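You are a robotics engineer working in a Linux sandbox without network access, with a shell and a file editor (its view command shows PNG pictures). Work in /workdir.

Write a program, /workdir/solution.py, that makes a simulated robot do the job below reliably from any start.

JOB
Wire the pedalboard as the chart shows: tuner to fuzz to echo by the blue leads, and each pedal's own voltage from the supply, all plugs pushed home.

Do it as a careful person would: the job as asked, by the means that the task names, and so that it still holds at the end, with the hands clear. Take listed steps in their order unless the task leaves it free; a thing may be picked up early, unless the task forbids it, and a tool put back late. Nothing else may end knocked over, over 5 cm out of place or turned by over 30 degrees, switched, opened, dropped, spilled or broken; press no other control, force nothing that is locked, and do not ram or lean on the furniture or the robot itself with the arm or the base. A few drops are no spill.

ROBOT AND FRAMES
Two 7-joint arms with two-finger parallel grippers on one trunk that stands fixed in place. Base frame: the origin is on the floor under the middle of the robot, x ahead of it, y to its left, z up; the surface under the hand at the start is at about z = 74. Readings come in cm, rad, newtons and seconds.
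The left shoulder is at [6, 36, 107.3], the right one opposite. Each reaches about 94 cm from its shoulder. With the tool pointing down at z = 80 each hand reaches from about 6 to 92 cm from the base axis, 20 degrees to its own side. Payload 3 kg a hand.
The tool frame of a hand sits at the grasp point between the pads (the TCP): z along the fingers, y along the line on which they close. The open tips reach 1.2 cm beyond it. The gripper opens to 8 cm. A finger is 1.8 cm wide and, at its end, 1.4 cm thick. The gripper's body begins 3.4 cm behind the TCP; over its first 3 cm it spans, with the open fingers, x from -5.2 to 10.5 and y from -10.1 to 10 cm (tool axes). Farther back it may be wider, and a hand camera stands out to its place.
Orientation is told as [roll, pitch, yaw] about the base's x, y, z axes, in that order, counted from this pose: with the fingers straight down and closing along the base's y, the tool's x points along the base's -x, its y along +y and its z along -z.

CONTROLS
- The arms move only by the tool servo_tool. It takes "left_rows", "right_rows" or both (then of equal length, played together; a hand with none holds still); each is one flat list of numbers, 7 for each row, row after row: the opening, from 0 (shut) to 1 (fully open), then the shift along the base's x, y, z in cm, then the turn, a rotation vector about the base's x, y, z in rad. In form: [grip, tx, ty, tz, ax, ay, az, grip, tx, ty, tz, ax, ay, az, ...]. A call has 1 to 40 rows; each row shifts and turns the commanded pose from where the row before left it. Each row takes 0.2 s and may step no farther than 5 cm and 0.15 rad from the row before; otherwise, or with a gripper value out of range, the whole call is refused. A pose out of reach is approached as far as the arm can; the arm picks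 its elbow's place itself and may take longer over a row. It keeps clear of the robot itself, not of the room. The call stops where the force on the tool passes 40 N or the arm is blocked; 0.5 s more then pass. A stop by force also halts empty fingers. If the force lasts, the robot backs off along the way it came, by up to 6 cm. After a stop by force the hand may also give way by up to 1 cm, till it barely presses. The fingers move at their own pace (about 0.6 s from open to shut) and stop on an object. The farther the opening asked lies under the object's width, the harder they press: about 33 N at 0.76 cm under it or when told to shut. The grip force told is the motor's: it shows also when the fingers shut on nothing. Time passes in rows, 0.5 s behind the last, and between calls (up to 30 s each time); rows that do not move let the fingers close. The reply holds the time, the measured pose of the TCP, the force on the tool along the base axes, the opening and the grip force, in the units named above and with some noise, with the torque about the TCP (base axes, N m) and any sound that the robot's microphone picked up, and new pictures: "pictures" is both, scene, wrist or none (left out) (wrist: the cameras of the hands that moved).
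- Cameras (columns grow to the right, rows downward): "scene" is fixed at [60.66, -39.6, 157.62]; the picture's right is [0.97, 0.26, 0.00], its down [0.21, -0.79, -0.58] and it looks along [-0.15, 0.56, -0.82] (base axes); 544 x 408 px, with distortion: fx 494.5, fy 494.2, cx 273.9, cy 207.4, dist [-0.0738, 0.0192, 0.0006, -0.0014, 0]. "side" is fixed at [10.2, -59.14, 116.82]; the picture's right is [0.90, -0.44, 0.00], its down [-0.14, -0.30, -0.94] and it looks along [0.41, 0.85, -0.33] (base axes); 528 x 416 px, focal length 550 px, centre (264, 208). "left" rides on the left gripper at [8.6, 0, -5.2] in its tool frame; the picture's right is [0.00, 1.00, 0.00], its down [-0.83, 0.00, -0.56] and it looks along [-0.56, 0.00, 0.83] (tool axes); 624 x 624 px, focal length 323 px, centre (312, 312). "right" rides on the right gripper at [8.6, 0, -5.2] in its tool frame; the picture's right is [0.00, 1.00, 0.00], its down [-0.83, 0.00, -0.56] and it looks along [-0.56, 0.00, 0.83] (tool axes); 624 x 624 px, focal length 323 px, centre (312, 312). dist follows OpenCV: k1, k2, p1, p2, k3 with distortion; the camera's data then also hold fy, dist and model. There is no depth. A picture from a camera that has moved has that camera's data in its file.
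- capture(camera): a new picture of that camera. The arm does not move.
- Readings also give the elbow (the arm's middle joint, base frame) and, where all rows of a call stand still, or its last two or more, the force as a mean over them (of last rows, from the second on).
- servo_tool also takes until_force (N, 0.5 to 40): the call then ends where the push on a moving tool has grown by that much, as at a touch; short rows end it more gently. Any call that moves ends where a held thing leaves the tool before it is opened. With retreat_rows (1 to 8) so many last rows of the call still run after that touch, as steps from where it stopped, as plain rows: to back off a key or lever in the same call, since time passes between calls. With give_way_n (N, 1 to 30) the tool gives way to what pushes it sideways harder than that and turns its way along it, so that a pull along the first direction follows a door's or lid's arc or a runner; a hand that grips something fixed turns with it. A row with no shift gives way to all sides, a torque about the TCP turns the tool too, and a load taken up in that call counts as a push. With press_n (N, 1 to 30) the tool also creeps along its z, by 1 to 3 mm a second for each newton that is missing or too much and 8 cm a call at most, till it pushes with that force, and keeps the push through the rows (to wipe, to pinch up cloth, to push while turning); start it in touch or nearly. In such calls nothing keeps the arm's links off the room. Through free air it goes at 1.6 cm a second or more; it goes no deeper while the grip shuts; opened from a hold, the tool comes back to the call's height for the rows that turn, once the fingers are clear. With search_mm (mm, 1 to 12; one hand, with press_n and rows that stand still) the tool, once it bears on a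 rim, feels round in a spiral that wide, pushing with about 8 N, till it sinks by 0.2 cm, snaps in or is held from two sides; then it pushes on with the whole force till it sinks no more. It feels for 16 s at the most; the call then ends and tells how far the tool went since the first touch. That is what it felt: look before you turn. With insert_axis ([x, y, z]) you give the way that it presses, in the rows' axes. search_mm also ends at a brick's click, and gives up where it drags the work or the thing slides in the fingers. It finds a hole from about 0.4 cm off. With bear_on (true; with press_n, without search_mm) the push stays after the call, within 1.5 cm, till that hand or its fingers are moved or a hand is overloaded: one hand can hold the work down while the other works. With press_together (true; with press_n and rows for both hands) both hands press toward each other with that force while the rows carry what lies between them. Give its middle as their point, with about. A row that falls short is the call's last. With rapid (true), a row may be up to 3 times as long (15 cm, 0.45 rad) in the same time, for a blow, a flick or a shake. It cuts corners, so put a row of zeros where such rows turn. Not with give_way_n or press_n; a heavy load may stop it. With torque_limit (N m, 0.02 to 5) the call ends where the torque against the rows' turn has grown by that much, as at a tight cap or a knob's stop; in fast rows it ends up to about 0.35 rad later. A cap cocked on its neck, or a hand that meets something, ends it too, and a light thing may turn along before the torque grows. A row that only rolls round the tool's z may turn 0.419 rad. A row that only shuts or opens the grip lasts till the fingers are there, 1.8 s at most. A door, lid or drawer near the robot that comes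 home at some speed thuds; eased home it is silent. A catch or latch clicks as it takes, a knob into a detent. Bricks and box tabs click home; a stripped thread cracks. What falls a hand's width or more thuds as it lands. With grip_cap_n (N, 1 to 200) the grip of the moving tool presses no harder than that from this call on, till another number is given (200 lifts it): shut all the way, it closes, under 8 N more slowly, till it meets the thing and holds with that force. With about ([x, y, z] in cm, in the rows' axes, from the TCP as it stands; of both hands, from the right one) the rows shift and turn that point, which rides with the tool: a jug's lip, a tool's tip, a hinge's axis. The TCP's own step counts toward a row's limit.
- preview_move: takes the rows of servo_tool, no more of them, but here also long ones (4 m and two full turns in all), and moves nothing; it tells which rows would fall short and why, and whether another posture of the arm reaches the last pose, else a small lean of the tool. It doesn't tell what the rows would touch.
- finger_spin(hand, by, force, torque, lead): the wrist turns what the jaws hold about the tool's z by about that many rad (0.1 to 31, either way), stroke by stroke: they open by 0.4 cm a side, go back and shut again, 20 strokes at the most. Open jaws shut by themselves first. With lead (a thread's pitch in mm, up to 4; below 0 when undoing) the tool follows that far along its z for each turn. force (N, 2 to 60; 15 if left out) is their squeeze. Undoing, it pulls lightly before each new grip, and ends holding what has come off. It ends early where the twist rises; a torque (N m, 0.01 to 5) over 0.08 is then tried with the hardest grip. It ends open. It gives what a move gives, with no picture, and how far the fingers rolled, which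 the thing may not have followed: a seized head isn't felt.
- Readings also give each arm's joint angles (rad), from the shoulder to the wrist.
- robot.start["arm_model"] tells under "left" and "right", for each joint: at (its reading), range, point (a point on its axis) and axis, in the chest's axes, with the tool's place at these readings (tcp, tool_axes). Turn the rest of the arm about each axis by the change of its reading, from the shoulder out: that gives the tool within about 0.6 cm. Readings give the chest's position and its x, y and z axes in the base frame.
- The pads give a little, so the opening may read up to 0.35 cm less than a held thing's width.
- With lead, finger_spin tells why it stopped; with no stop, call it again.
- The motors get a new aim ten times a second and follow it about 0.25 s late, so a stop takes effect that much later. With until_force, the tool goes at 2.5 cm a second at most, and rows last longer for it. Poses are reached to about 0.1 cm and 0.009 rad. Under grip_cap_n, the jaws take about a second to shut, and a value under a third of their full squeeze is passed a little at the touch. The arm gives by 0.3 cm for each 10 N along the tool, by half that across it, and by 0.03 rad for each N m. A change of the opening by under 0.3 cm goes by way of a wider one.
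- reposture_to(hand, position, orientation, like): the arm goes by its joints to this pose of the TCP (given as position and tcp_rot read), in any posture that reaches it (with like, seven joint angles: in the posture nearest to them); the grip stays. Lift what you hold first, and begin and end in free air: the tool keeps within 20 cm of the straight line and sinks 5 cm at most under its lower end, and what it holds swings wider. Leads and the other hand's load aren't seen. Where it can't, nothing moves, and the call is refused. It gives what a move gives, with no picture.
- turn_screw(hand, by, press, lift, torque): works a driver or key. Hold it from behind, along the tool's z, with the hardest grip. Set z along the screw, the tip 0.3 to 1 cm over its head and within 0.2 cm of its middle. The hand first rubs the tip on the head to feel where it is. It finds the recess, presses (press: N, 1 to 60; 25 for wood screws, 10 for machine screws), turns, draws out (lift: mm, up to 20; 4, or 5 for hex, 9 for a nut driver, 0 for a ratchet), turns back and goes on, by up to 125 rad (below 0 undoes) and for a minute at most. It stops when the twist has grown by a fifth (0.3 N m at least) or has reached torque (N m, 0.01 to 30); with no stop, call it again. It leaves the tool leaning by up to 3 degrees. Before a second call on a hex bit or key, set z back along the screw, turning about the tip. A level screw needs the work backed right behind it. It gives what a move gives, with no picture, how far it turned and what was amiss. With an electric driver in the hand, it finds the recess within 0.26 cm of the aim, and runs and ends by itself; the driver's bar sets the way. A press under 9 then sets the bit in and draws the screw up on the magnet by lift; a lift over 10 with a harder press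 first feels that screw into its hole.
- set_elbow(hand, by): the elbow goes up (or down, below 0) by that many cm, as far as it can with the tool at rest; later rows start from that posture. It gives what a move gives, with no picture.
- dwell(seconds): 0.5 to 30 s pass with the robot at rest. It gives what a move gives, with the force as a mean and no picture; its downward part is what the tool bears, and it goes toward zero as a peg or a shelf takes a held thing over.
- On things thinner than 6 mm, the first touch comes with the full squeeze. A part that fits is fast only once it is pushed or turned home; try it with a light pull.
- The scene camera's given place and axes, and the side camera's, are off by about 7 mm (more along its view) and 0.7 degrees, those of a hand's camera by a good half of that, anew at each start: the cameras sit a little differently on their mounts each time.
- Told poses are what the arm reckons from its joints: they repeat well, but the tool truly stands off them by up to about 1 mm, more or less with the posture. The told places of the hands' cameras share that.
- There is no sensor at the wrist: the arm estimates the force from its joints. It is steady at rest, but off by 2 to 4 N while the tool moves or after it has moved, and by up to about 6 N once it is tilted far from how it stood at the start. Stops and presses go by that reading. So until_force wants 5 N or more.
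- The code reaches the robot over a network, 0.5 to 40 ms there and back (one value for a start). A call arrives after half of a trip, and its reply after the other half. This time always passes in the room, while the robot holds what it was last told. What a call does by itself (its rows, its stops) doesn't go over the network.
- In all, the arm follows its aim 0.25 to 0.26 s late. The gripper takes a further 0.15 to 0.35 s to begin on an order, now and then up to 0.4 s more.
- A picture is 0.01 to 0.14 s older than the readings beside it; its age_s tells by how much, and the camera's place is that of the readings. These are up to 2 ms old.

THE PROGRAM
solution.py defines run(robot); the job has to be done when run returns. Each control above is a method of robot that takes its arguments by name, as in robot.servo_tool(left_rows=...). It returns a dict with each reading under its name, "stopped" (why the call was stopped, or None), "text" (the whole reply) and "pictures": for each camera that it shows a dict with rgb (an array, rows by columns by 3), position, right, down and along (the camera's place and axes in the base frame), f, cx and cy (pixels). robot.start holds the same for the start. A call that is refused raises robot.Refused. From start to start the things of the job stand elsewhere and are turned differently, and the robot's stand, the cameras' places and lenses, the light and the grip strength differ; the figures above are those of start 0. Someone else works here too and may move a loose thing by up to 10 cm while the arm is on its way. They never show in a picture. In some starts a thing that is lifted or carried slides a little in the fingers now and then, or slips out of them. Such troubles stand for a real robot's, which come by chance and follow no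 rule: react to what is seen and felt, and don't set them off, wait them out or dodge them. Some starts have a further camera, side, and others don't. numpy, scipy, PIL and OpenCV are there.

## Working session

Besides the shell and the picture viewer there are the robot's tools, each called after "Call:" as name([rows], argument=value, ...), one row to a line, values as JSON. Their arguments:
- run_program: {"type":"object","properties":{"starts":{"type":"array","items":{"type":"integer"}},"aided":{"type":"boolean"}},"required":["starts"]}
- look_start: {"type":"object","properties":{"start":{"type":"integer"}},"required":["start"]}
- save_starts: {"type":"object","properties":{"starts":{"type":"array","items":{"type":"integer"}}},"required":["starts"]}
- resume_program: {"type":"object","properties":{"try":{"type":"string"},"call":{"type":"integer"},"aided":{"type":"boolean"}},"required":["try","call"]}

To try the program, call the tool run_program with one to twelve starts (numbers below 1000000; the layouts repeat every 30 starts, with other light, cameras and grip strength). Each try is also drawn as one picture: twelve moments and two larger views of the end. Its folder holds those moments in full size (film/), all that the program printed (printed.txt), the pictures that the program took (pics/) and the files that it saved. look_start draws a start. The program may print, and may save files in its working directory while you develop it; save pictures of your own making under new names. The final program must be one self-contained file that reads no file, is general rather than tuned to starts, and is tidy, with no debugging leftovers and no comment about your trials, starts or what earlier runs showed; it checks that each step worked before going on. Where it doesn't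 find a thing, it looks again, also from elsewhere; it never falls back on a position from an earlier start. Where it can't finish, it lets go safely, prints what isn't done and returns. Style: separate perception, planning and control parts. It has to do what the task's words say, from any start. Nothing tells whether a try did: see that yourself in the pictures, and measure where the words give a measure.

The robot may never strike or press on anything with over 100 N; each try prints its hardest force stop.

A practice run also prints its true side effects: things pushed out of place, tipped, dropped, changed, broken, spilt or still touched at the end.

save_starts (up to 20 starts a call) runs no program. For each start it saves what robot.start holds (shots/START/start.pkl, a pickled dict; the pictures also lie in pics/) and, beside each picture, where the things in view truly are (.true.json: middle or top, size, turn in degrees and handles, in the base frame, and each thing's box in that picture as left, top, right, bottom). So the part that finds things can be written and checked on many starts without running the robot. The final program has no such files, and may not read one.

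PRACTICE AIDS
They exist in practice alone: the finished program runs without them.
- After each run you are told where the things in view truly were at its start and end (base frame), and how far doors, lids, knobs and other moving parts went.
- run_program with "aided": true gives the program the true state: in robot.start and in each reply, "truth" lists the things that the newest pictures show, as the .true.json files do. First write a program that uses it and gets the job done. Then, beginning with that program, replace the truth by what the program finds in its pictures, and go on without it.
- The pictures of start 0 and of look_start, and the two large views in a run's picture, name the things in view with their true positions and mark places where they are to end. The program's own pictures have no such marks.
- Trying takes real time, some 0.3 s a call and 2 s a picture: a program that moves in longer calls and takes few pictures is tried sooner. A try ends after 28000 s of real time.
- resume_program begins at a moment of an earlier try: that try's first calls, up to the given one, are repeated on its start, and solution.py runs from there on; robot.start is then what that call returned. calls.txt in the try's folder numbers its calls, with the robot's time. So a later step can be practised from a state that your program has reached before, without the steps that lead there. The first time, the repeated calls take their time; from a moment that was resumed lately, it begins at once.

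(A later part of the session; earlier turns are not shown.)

View /workdir/tmp/b.png

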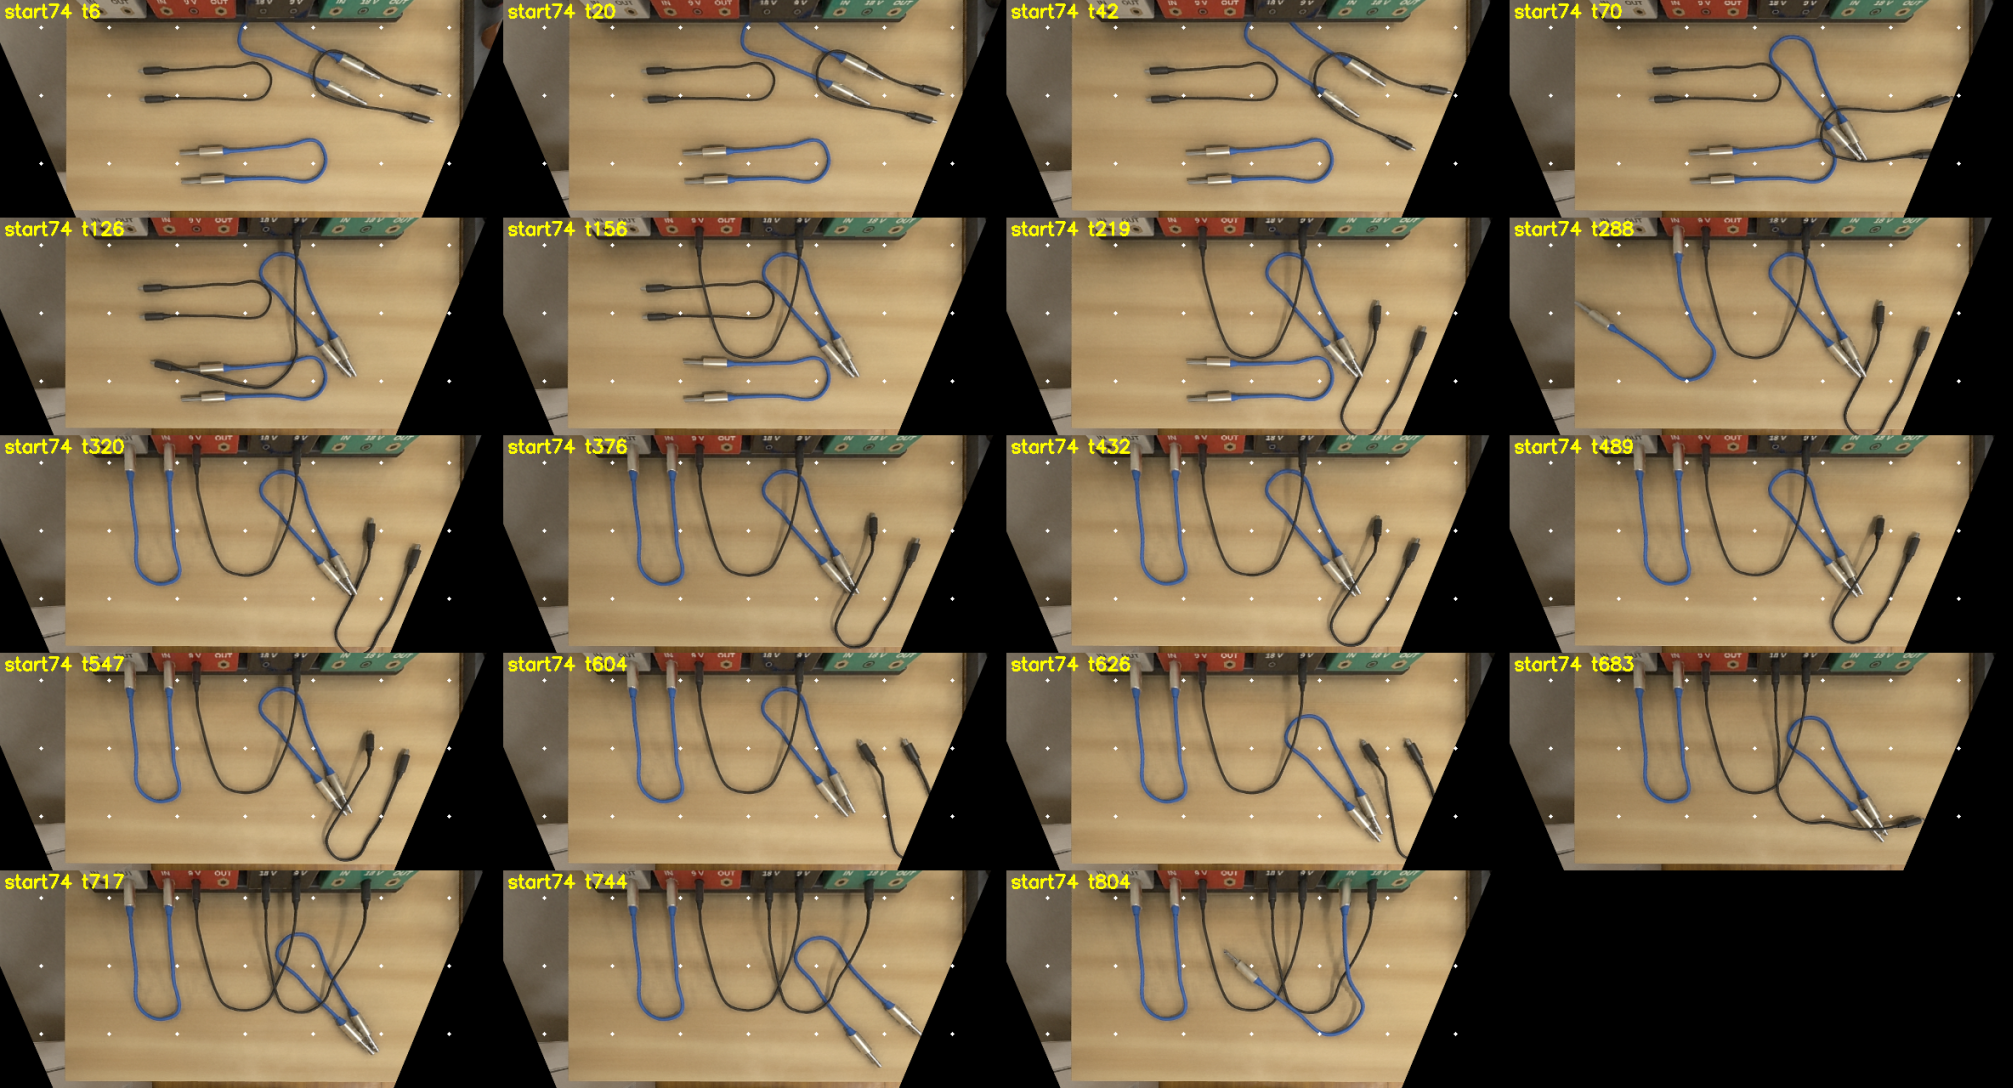

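View /workdir/tmp/a.png

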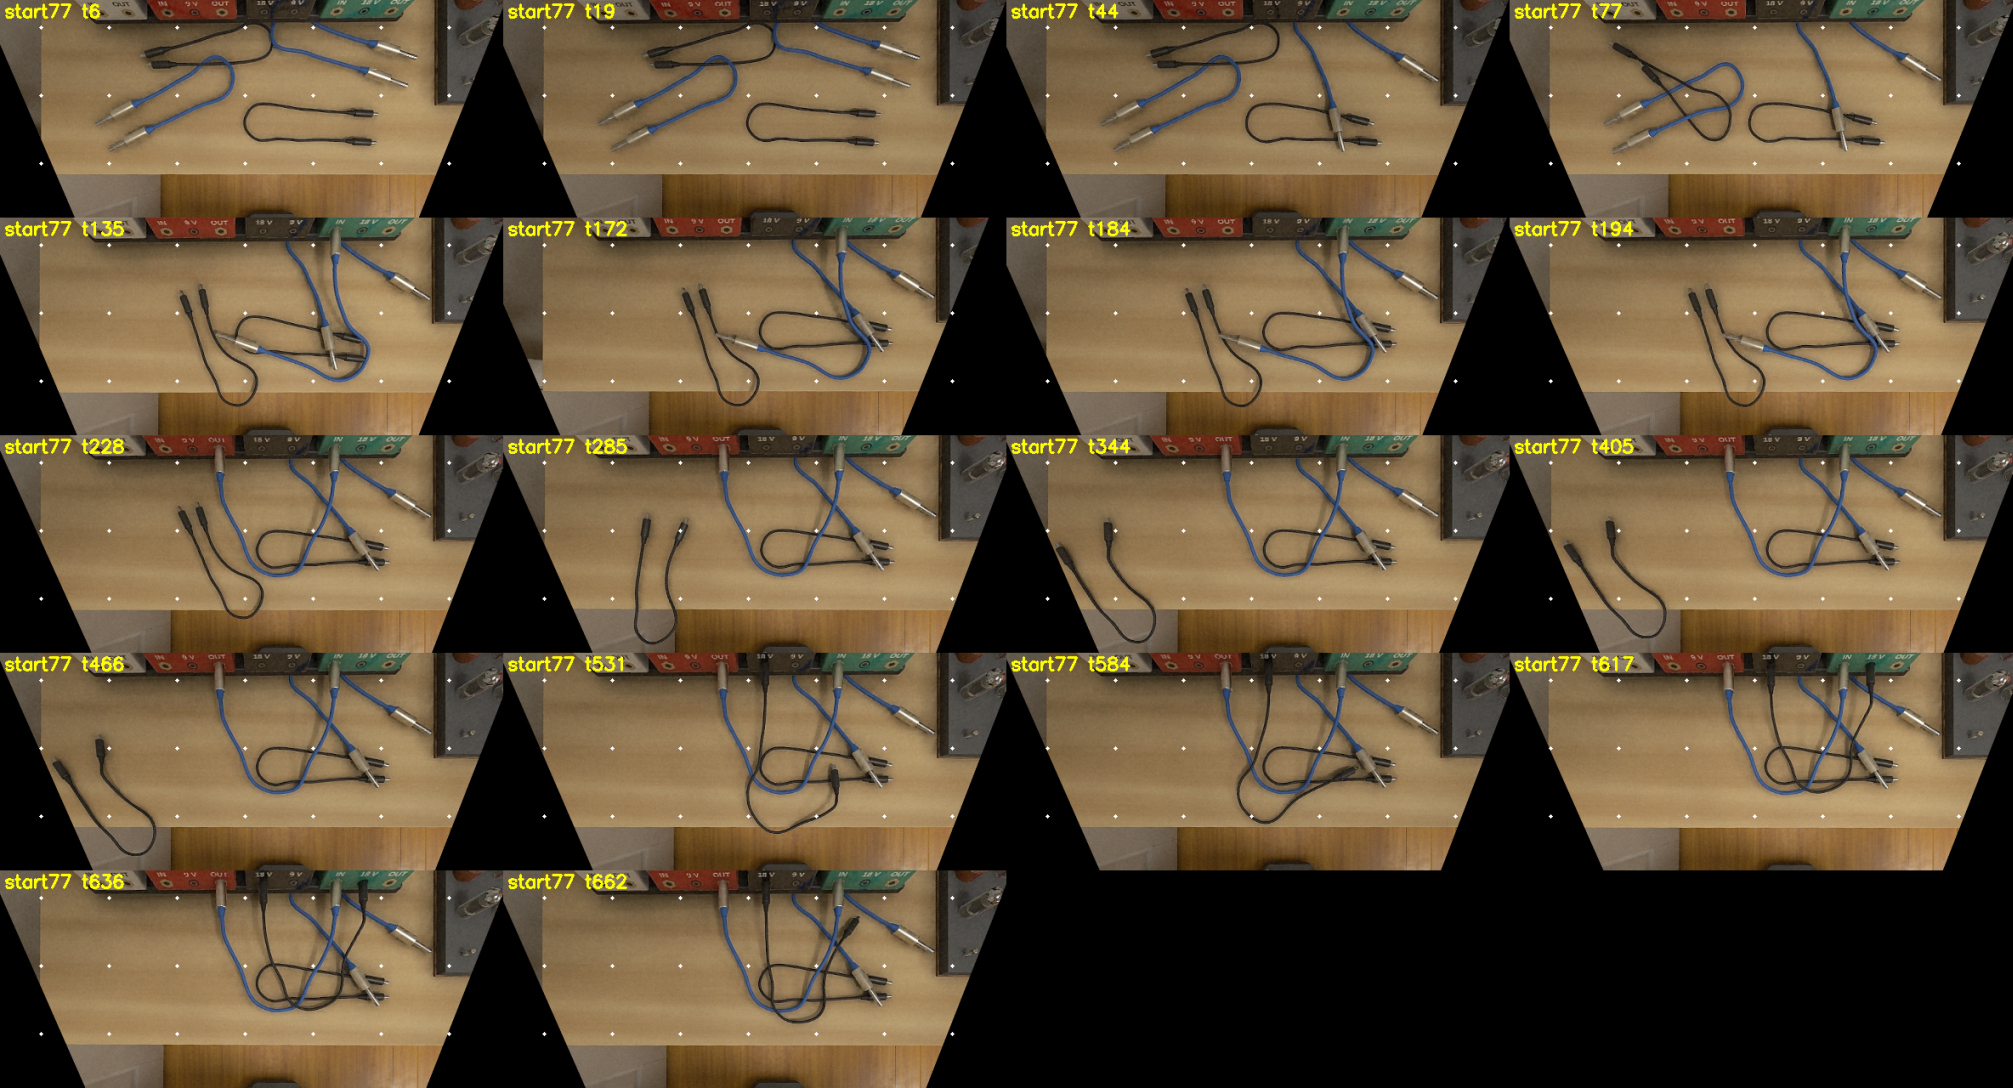

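```bash
cd /workdir && wc -l src/*.py && cat src/h_job.py
```

```text
   143 src/a_facts.py
   163 src/b_board.py
   362 src/c_table.py
   117 src/d_outline.py
    89 src/e_kinematics.py
   227 src/f_grasp.py
   132 src/f_moves.py
   306 src/f_outlook.py
    96 src/g_arm.py
   539 src/h_job.py
  2174 total
# ======================================================================================
# Control: the job
# ======================================================================================

Choice = namedtuple("Choice", "cost arm grasp move")


class Job:
    MOST_STEPS = 40
    SURVEYS = ((0.0, 12.0), (14.0, 14.0), (-14.0, 14.0))
    SETTLING = 4.0                # seconds till a hanging lead has caught up with the hand
    PROUD = 0.27                  # a plug that stands out so much farther than its neighbours is not home

    def __init__(self, robot):
        self.robot, self.readings, self.sounds = robot, dict(robot.start), set()
        self.left, self.right = (Arm(robot, side, self.readings, self.sounds) for side in ("left", "right"))
        self.arm = self.left
        self.board = self.room = None
        self.board_doubted = False
        self.filled = []          # sockets with a plug in them, the latest last
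        self.unsure = {}          # of these, the ones whose plug may not be home, and by how much
        self.waiting = {}         # the loose leads but the one in work, each with the scene that showed it last
        self.memory = Memory()
        self.landing = None, 0.0  # the socket and the side of the latest landing
        self.undoing = None       # the wire that is being taken out again
        self.troubles = 0
        self.put_back = None      # where the lead in the hand may be laid down

    def run(self):
        for _ in range(self.MOST_STEPS):
            try:
                if self.next_step():
                    print("The pedalboard is wired.")
                    return
            except (Trouble, self.robot.Refused) as trouble:
                print("Trouble:", trouble)
                self.troubles += 1
                self.let_go()
        undone = [f"{left.name} to {right.name}" for left, right in self.open_wires()]
        undone += [f"pushing home the plug in {socket.name}" for socket in self.unsure]
        print("Not done:", ", ".join(undone) or "the last check that all plugs are home")

    def next_step(self):
        """Do the next piece of the work; returns whether the job is done."""
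        begun = [wire for wire in self.open_wires() if set(wire) & set(self.filled)]
        if self.room is None:
            self.find_board()
        elif "pop" in self.sounds:
            print("A plug was heard to come out.")
            self.sounds.clear()
            self.inspect()
        elif self.unsure:
            self.reseat(*self.unsure.popitem())
        elif begun:
            self.finish_wire(begun[0])
        elif self.open_wires():
            self.begin_wire()
        elif self.inspect():
            self.arm.park()
            return True
        return False

    def open_wires(self):
        return [wire for wire in CHART if not set(wire) <= set(self.filled)]

    # ---- Looking ----

    def use(self, arm):
        if arm is not self.arm:
            self.arm.park()
            self.arm = arm
        if not arm.calibrated:
            self.calibrate()

    def overlook(self, side, out):
        self.arm.asked_opening = FULL_OPENING
        self.arm.travel(Pose(self.board.point(side, out, TABLE + 27.0), self.board.yaw, -0.15))
        return self.arm.look()

    def find_board(self):
        """Find the board, at first roughly and then by its sockets, and map the table around it."""
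        self.right.park()
        self.board = search_board([View(picture) for picture in self.robot.start["pictures"].values()])
        for x, y in ((45, 20), (55, 5), (60, 28), (45, -10)):
            if self.board is None:
                self.left.travel(Pose(np.array([x, y, HANG_HEIGHT]), 0.0))
                scene = View(self.robot.capture(camera="scene")["pictures"]["scene"])
                self.board = search_board([self.left.look(), scene])
        if self.board is None:
            raise Trouble("the pedalboard is nowhere to be seen")
        views = [self.overlook(side, 12.0) for side in (12.0, 0.0, -12.0)]
        self.board = search_board(views) or self.board
        self.calibrate()
        self.room = Room([view.with_mount(self.left.mount) for view in views], self.board)

    def calibrate(self):
        """Look at the sockets from several sides, to learn how the hand's camera sits."""
        arm, board, views = self.arm, self.board, []
        stands = [(-13, 13, 15, 0.45, 0.25), (-3, 13, 14, -0.4, 0.25), (0, 8, 12, 0, 0),
                  (3, 13, 14, 0.4, 0.25), (13, 13, 15, -0.45, 0.25)]
        if arm is self.right:
            stands = [(-24, 13, 15, 0.5, 0.25), (-18, 9, 13, 0.0, 0.1), (-12, 13, 14, -0.3, 0.25),
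                      (-12, 12, 13, 0.5, 0.25), (-6, 12, 14, 0.1, 0.25)]
        for side, out, height, turn, tilt in stands:
            pose = Pose(board.point(side, out, TABLE + height), board.yaw + turn, tilt)
            if arm.reaches(pose):
                arm.travel(pose)
                views.append(arm.look())
        doubt = [1.0, 1.0, 0.05, 0.05] if arm is self.left else [0.1, 0.1, 0.05, 0.004]
        empty = [socket for socket in SOCKETS.values() if socket not in self.filled]
        board, mount, agreeing = fit_sockets(views, board, empty, arm.mount, doubt,
                                             [0.4, 0.4, 0.5, 0.008, 0.008, 0.008], 1.0)
        if len(agreeing) < 4:
            raise Trouble(f"the {arm.side} camera does not find the sockets")
        arm.mount, arm.calibrated = mount, True
        if arm is self.left:
            self.board = board

    def check_board(self, view):
        """Find the board anew if this overview shows it elsewhere; returns an overview to go by."""
        rough = search_board([view])
        if rough and (np.linalg.norm(rough.origin - self.board.origin) > 2.0 or abs(rough.yaw - self.board.yaw) > 0.08):
            print("The board has moved.")
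            self.board = rough
        elif not self.board_doubted:
            return view
        self.board_doubted = False
        self.calibrate()
        return self.overlook(*self.SURVEYS[0])

    def scene(self, view, around, margin, least=LIKELY_PLUG):
        ground = Ground(view, self.board, Grid.around(around.reshape(-1, 3), margin, 10))
        plugs = [plug for kind in (PATCH, POWER) for plug in find_plugs(ground, self.room, kind, least)]
        return Scene(self.board, self.room, ground, plugs, frozenset(self.filled))

    def surveys(self):
        """Scenes of the whole table, each from another stand."""
        self.use(self.left)
        for side, out in self.SURVEYS:
            view = self.check_board(self.overlook(side + 3.0 * np.sin(2.0 * self.troubles), out))
            yield self.scene(view, self.board.point([-38, 38], [[0], [30]], 0), 1.0)

    def loose_leads(self, scene):
        kinds = Counter(wire[0].kind for wire in CHART if not scene.filled & set(wire))
        return [lead for kind, count in kinds.items() for lead in find_loose_leads(scene.ground, scene.plugs_of(kind), count)]

    def watch(self, socket):
        """A view of the plug in this socket from above."""
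        poses = [watch_pose(self.board, socket)]
        self.use(self.left if self.left.reaches(*poses) else self.right)
        self.arm.asked_opening = FULL_OPENING
        self.arm.travel(*poses)
        return self.arm.look()

    def inspect(self):
        """Look at every plug from close by; returns whether all are home."""
        sockets = sorted(self.filled, key=lambda socket: -socket.side)
        views = {socket: self.watch(socket) for socket in sockets}
        gaps = {socket: seat_gap([views[near] for near in sockets if abs(near.side - socket.side) < 6.0],
                                 self.board, socket) for socket in sockets}
        print("  seats", np.round([gaps[socket] for socket in sockets], 2))
        for socket, gap in gaps.items():
            around = sorted(sockets, key=lambda other: abs(other.side - socket.side))[1:4]
            if gap - min(np.median([gaps[other] for other in around] or 0.0), 0.3) > self.PROUD:
                self.unsure[socket] = gap
        return not self.unsure

    # ---- Choosing what to do next ----

    def choose(self, options, arms=None):
        """Of (cost, grasp, move) options the cheapest that an arm can do, as a Choice; or None."""
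        price = cache(self.memory.price)
        ranked = sorted((Choice(cost + price(grasp) + 0.8 * (arm is self.right), arm, grasp, move)
                         for cost, grasp, move in options if price(grasp) < FAIR_GRASP + LEEWAY
                         for arm in arms or (self.left, self.right)), key=lambda choice: choice.cost)
        failures = Counter()
        for choice in ranked:
            _, arm, grasp, move = choice
            if failures[arm, grasp] < 6 and failures[arm, move] < 6:
                poses = move.poses(self.board, grasp.pose)
                if not arm.reaches(*poses[:2]):
                    failures[arm, grasp] += 6
                elif arm.reaches(*poses):
                    return choice
                elif not any(arm.kinematics.too_far(pose) for pose in poses):
                    failures.update([(arm, grasp), (arm, move)])
        return None

    def sight_leads(self):
        """Each loose lead, with the survey that shows it best."""
        kinds, found = Counter(wire[0].kind for wire in self.open_wires()), {}
        for scene in self.surveys():
            found.update({lead: scene for lead in self.loose_leads(scene)})
            leads = distinct_leads(sorted(found, key=lambda lead: -lead.clearness), kinds)
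            if sum(len(lead.plugs) == 2 and lead.clearness > CLEAR_LEAD for lead in leads) == kinds.total():
                break
        if not leads:
            raise Trouble("no loose lead is to be seen")
        return {lead: replace(found[lead], lead=lead, others=frozenset(leads) - {lead}) for lead in leads}

    def decide(self, leads):
        """The lead to go on with and how, or None for how if a wire has to make way for it.

        A lead that cannot be taken well is dealt with first, as every further wire makes that harder.
        """
        outlook = Outlook(next(iter(leads.values())), leads, self.memory)
        choices = {lead: choice for lead in leads if (choice := self.choose(outlook.moves(lead)))}
        stuck = [lead for lead in leads if lead not in choices and not (choices and outlook.waits(lead))]
        surely_stuck = [lead for lead in stuck if lead.plugs[0].quality > CLEAR_PLUG or not choices]
        for lead in surely_stuck:
            drag = self.memory.drags < 3 and self.choose(outlook.drags(lead, 0.0 if choices else LEEWAY))
            if choice := drag or self.choose(outlook.moves(lead, LEEWAY)):
                return lead, choice
        for lead in stuck:
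            if choice := self.memory.drags < 7 and self.choose(outlook.rakes(lead)):
                return lead, choice
        for lead in surely_stuck:
            if outlook.wired and self.memory.undone.total() < 4 and (outlook.trapped(lead) or not choices):
                return lead, None
        if not choices:
            self.memory.drags = 0
            raise Trouble("no loose lead can be taken")
        return min(choices.items(), key=lambda pair: pair[1].cost)

    def begin_wire(self):
        self.waiting = self.sight_leads()
        lead, choice = self.decide(self.waiting)
        if choice is None:
            return self.unwire(wire_over(lead, self.waiting[lead], self.filled))
        scene = self.waiting.pop(lead)
        if isinstance(choice.move, Slide):
            return self.drag(lead, choice) if choice.grasp.width else self.rake(lead, choice)
        return self.carry(scene, choice) if choice.move.plug else self.carry_by_cord(lead, choice)

    def finish_wire(self, wire):
        done, socket = sorted(wire, key=lambda socket: socket not in self.filled)
        kinds = Counter(other[0].kind for other in self.open_wires() if other is not wire)
        strangers = [plug for lead in self.waiting if lead.kind is socket.kind and lead.whole for plug in lead.plugs]
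        for scene in self.surveys():
            own = None if wire is self.undoing else find_other_end(
                scene.ground, scene.plugs_of(socket.kind), seated_plug(self.board, done),
                strangers if kinds[socket.kind] else None)
            if own or wire is self.undoing:
                break
        sights = {lead: scene for lead in self.loose_leads(scene)
                  if len(lead.plugs) == 2 and not (own and lead.repeats(own))} | self.waiting
        self.waiting = {lead: sights[lead] for lead in distinct_leads(sights, kinds)}
        if own:
            scene, move = replace(scene, others=frozenset(self.waiting)), Carry(own.plugs[0], socket)
            if choice := self.choose((0.0, grasp, move) for grasp in plug_grasps(scene, move.plug)):
                return self.carry(scene, choice)
        self.memory.landings.append(self.landing)
        again = wire is not self.undoing and len(self.memory.failed_landings(done)) < 2
        outlook = Outlook(replace(scene, filled=scene.filled - {done}), self.waiting, self.memory)
        choice = self.choose(outlook.withdrawals(wire, done, again))
        if choice is None:
            raise Trouble(f"the other plug of the lead in {done.name} cannot be taken")
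        return self.lay_again(done, choice)

    # ---- Handling ----

    def carry(self, scene, choice):
        """Look at a plug from close by, take it, and put it into its socket or lay it down elsewhere."""
        _, arm, grasp, move = choice
        goal = move.socket.name if move.socket else "a better place"
        print(f"Taking a {move.plug.kind.name} plug to {goal} with the {arm.side} hand.")
        poses = move.poses(self.board, grasp.pose)
        overhead = (poses[0].shifted(ahead * heading(grasp.pose.yaw)) for ahead in (5.0, 2.5, 0.0))
        overhead = next((pose for pose in overhead
                         if scene.clearance(pose, grasp.opening) > 0 and arm.reaches(pose, *poses)), poses[0])
        self.memory.mishaps.append(grasp.pose)
        self.approach(arm, grasp, (overhead, *poses))

        scene = replace(self.scene(arm.look(), move.plug.middle, 9.0, least=0.5), lead=scene.lead, others=scene.others)
        plug = next((plug for plug in scene.plugs if plug.same_as(move.plug)), None)
        move = replace(move, plug=plug)
        choice = plug and self.choose(((0.7 * abs(other.pose.yaw - grasp.pose.yaw), other, move)
                                       for other in plug_grasps(scene, plug)), [arm])
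        if not choice:
            raise Trouble("there is no room for the fingers" if plug else "the plug is not where it was seen")
        self.memory.mishaps[-1] = choice.grasp.pose
        arm.prepare(*move.poses(self.board, choice.grasp.pose))
        self.deliver(move, Hold.of(plug, self.take(choice.grasp)))
        self.memory.mishaps.pop()

    def carry_by_cord(self, lead, choice):
        _, arm, grasp, move = choice
        print(f"Taking a {lead.kind.name} cord to a better place with the {arm.side} hand.")
        self.memory.mishaps.append(grasp.pose)
        self.approach(arm, grasp, move.poses(self.board, grasp.pose))
        self.take(grasp)
        self.deliver(move, None)
        self.memory.mishaps.pop()

    def drag(self, lead, choice):
        _, arm, grasp, move = choice
        print(f"Dragging a {lead.kind.name} lead into the open with the {arm.side} hand.")
        self.memory.drags += 1
        self.memory.mishaps.append(grasp.pose)
        self.approach(arm, grasp, move.poses(self.board, grasp.pose))
        start, self.put_back = self.take(grasp), None
        if arm.try_move(start.shifted(0.2 * move.shift + 0.8 * DRAG_HEIGHT * UP), start.shifted(move.shift),
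                        speed=2.5, until_force=8.0):
            self.board_doubted = True
            raise Trouble("the lead is caught or has slipped out")
        self.open_and_rise()
        self.memory.mishaps.pop()

    def rake(self, lead, choice):
        """Draw the shut fingers over the table. Where they stand on the lead, they are lowered again farther on."""
        _, arm, grasp, move = choice
        print(f"Raking a {lead.kind.name} lead away from the board with the {arm.side} hand.")
        self.memory.drags += 1
        self.memory.mishaps.append(grasp.pose)
        self.approach(arm, grasp, move.poses(self.board, grasp.pose))
        arm.move(grasp.pose.at_height(TABLE + 6.0))
        for step in range(4):
            arm.try_move(grasp.pose.shifted(step / 4 * move.shift + 0.1 * UP), speed=2.5, until_force=6.0)
            if arm.try_move(arm.pose.shifted(move.shift / 4), speed=2.5, until_force=10.0):
                self.board_doubted = True
                break
        self.open_and_rise()

    def take_plugged(self, plug, shift):
        """Take a plug that sticks in a socket, with a hand that can then shift it; returns the hand's pose."""
        slide = Slide(shift)
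        choice = self.choose((0.0, socket_grasp(plug, tilt), slide) for tilt in (0.0, 0.2))
        if choice is None:
            raise Trouble("a plug in its socket is out of reach")
        self.approach(choice.arm, choice.grasp, slide.poses(self.board, choice.grasp.pose))
        return self.take(choice.grasp)

    def unwire(self, wire):
        """Draw out one plug of a finished wire; the lead is then laid aside by the other."""
        socket = max(wire, key=self.filled.index)
        print(f"Unplugging {socket.name} to make way for another lead.")
        self.memory.undone[wire] += 1
        self.take_plugged(seated_plug(self.board, socket), -6.0 * heading(self.board.yaw))
        self.draw_out(socket)
        self.undoing, self.put_back = wire, None
        self.open_and_rise()

    def lay_again(self, socket, choice):
        """Pull a lead's only plug out again and let the lead down anew."""
        _, arm, grasp, move = choice
        print(f"Laying the lead in {socket.name} again with the {arm.side} hand.")
        self.approach(arm, grasp, move.poses(self.board, grasp.pose))
        hold = Hold.of(move.plug, self.take(grasp))
        self.draw_out(socket)
        self.undoing = None
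        self.deliver(move, hold)

    def reseat(self, socket, gap):
        """Push home a plug that stands out of its socket by about `gap`; if it does not snap, put it in anew."""
        gap = seat_gap([self.watch(socket)], self.board, socket, gap)
        if gap == np.inf:
            self.filled.remove(socket)
            raise Trouble(f"the plug has come out of {socket.name}")
        print(f"Pushing the plug in {socket.name} home.")
        plug, shift = seated_plug(self.board, socket), gap * heading(self.board.yaw)
        plug = replace(plug, middle=plug.middle - shift)
        pose = self.take_plugged(plug, shift)
        if self.push(pose.shifted(shift), plug.kind, search=False):
            return self.release(socket)
        self.draw_out(socket)
        return self.plug_in(socket, Hold.of(plug, pose))

    def approach(self, arm, grasp, poses):
        self.use(arm)
        arm.asked_opening = grasp.opening
        arm.prepare(*poses)
        arm.move(poses[0])

    def take(self, grasp):
        """Go down on a thing and shut the fingers; returns the pose in which they hold it."""
        arm, height = self.arm, grasp.pose.position[2]
        arm.asked_opening = grasp.opening
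        arm.move(grasp.pose.at_height(FREE_HEIGHT), grasp.pose.at_height(max(TABLE + 6.0, height + 2.5)))
        if arm.try_move(grasp.pose, speed=2.5, eased=True, until_force=8.0):
            if arm.pose.position[2] > height + max(grasp.width / 2 - 0.1, 0.35):
                raise Trouble("something is in the way of the fingers")
            arm.try_move(arm.pose.shifted(0.08 * UP))
        arm.set_opening(0.0)
        opening = arm.opening
        if not grasp.width - 0.3 < opening < grasp.width + 0.12:
            arm.set_opening(grasp.opening)
            raise Trouble(f"the fingers shut to {opening:.2f} cm, not to {grasp.width:.2f} cm")
        pose = arm.pose
        self.put_back = pose if height < PEDAL_BOTTOM else None
        if grasp.retreat:
            arm.try_move(pose.shifted(0.2 * UP - grasp.retreat * heading(pose.yaw)), speed=2.5, until_force=8.0)
        return pose

    def draw_out(self, socket):
        arm = self.arm
        if arm.try_move(arm.pose.shifted(-(socket.kind.tip + 1.0) * heading(arm.pose.yaw)), speed=2.5, until_force=30.0):
            self.unsure[socket] = 0.5
            raise Trouble(f"the plug does not come out of {socket.name}")
        self.filled.remove(socket)
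        self.sounds.clear()
        self.put_back = Landing(socket.side).laid(self.board, arm.pose.tilt)

    def deliver(self, move, hold):
        """Carry the held plug where it is to go. Near plugged leads, feel for a snag while lifting."""
        arm, start = self.arm, self.arm.pose
        up, down = move.route(self.board, start)
        if len(self.open_wires()) == len(CHART):
            arm.move(*up, speed=12.0, within=4.0)
        elif arm.try_move(*up, speed=2.5, until_force=8.0):
            raise Trouble("the lead is caught or has slipped out")
        if move.landing is None:
            arm.move(*down, speed=12.0)
        else:
            self.put_back = move.landing.laid(self.board, start.tilt)
            self.landing = move.socket, move.landing.side
            arm.move(down[0], speed=14.0, turn_rate=0.6, eased=True, within=4.0)
            self.robot.dwell(seconds=self.SETTLING)
            arm.move(*down[1:], speed=10.0)
        self.memory.drags = 0
        if move.socket is None:
            self.memory.shuffles += 1
            self.put_down(wide=move.plug is None)
        else:
            self.plug_in(move.socket, hold)
            self.memory.shuffles *= move.landing is not None

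    def sight(self, socket, hold):
        """Look over the held plug at its socket; returns how the plug is held and where the board truly is."""
        arm = self.arm
        for lower in (0.0, 0.9):
            arm.move(ready_pose(self.board, socket, hold.tilt).shifted(-lower * UP), speed=10.0)
            view = View(arm.look().picture, arm.mount)
            hold, match = measure_hold(view, arm.pose, hold)
            print("  hold", np.round([*hold.middle, hold.tilt, match], 2)) if match < 0.3 or lower else 0
            if match < 0.25 or not -0.25 < hold.tilt < 0.5:
                raise Trouble("the plug does not sit well in the fingers")
            tip = arm.pose.position + arm.pose.axes @ hold.middle + socket.kind.tip * heading(self.board.yaw)
            hidden = view.cast(tip, self.board.origin[2] - 0.9)
            board, _, agreeing = fit_sockets([view], self.board, [socket], arm.mount,
                                             [0.2, 0.2, 0.2, 0.001], [0] * 6, 0.7)
            if agreeing and (lower or self.board.local(hidden)[1] > 1.0):
                return hold, board
        self.board_doubted = True
        raise Trouble(f"{socket.name} is not where it was")

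    def plug_in(self, socket, hold):
        """Put the held plug into a socket. Only its snap tells that it is home."""
        arm, kind = self.arm, socket.kind
        for attempt in range(3):
            hold, board = self.sight(socket, hold)
            above, lined_up, home = way_in(board, socket, hold)
            short = -finger_room(board, home)
            if short > 0.4 * (kind.tip - kind.seated):
                raise Trouble("the plug has slid too far back in the fingers")
            arm.move(above, lined_up, speed=8.0)
            snapped = self.push(home, kind, search=attempt > 0)
            gap = (home.position - arm.pose.position) @ heading(board.yaw)
            print("  push", snapped, round(gap, 2), round(short, 2))
            if snapped:
                return self.release(socket)
            if short > -0.2 and abs(gap - short) < 0.4:
                self.unsure[socket] = gap
                return self.release(socket)
            arm.move(lined_up, above, speed=5.0)
        raise Trouble(f"the plug does not go into {socket.name}")

    def push(self, home, kind, search):
        """Push the lined-up plug in, as far as the fingers allow; returns whether it snapped home.

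        A plug that has gone in askew is set straight by a little lowering or raising of the hand.
        """
        arm, ahead = self.arm, heading(home.yaw)
        deepest = home.shifted(min(1.3, finger_room(self.board, home) + 0.5) * ahead)
        self.sounds.discard("snap")
        if search:
            arm.send([[0.0] * 6] * 5, press_n=kind.push - 2, search_mm=4, insert_axis=ahead.tolist())
        else:
            arm.try_move(deepest, speed=1.5, until_force=kind.push)
        start = arm.pose
        for rise in (-0.3, 0.3):
            if "snap" not in self.sounds:
                eased = start.shifted(rise * UP - 0.25 * ahead)
                further = max((deepest.position - eased.position) @ ahead, 0.3)
                arm.try_move(eased, eased.shifted(further * ahead), speed=1.5, until_force=kind.push)
                print("  rock", rise, "snap" in self.sounds)
        return "snap" in self.sounds

    def release(self, socket):
        if socket not in self.filled:
            self.filled.append(socket)
        self.put_back = None
        self.open_and_rise()

    def put_down(self, wide=False):
        """Lay down what the hand holds. A cord's bend may spring up; it slips past fingers that open wide."""
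        arm, place = self.arm, self.put_back
        self.put_back = None
        self.memory.laid.append(self.board.local(place.position)[0])
        arm.try_move(place.at_height(np.clip(arm.pose.position[2], TABLE + 7.0, FREE_HEIGHT)),
                     place.at_height(TABLE + 5.0), speed=10.0)
        if arm.try_move(place.shifted(0.15 * UP), speed=2.5, eased=True, until_force=7.0):
            arm.try_move(arm.pose.shifted(0.4 * UP))
        if wide:
            arm.set_opening(3.6)
        self.open_and_rise()

    def open_and_rise(self):
        """Let go and rise. If a plugged cord hangs on a finger, go down again and turn out of it."""
        arm = self.arm
        if arm.asked_opening == 0.0:
            arm.set_opening(arm.opening + 0.9)
        low = arm.pose.at_height(FREE_HEIGHT)
        if arm.pose.position[2] < FREE_HEIGHT - 0.5:
            arm.move(low, speed=10.0)
        high = low.at_height(SHED_HEIGHT)
        if not self.filled or arm.pose.position[2] > SHED_HEIGHT - 0.5 or not arm.reaches(high):
            return
        arm.asked_opening = FULL_OPENING
        arm.prepare(high)
        for turn in (0.8, -0.8, 1.4, -1.4):
            if not arm.try_move(arm.pose.at_height(SHED_HEIGHT), speed=2.5, until_force=7.0):
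                return
            print("A cord hangs on a finger.")
            self.board_doubted = True
            arm.try_move(low, replace(low, yaw=low.yaw + turn).shifted(3.0 * heading(self.board.yaw)), speed=8.0)
        raise Trouble("a cord does not come off the fingers")

    def let_go(self):
        """Lay down what the hand holds, and rise."""
        try:
            if self.put_back and self.arm.asked_opening == 0.0 and self.arm.opening > 0.2:
                self.put_down()
            self.open_and_rise()
        except (Trouble, self.robot.Refused) as trouble:
            print("Trouble while letting go:", trouble)


def run(robot):
    Job(robot).run()
```

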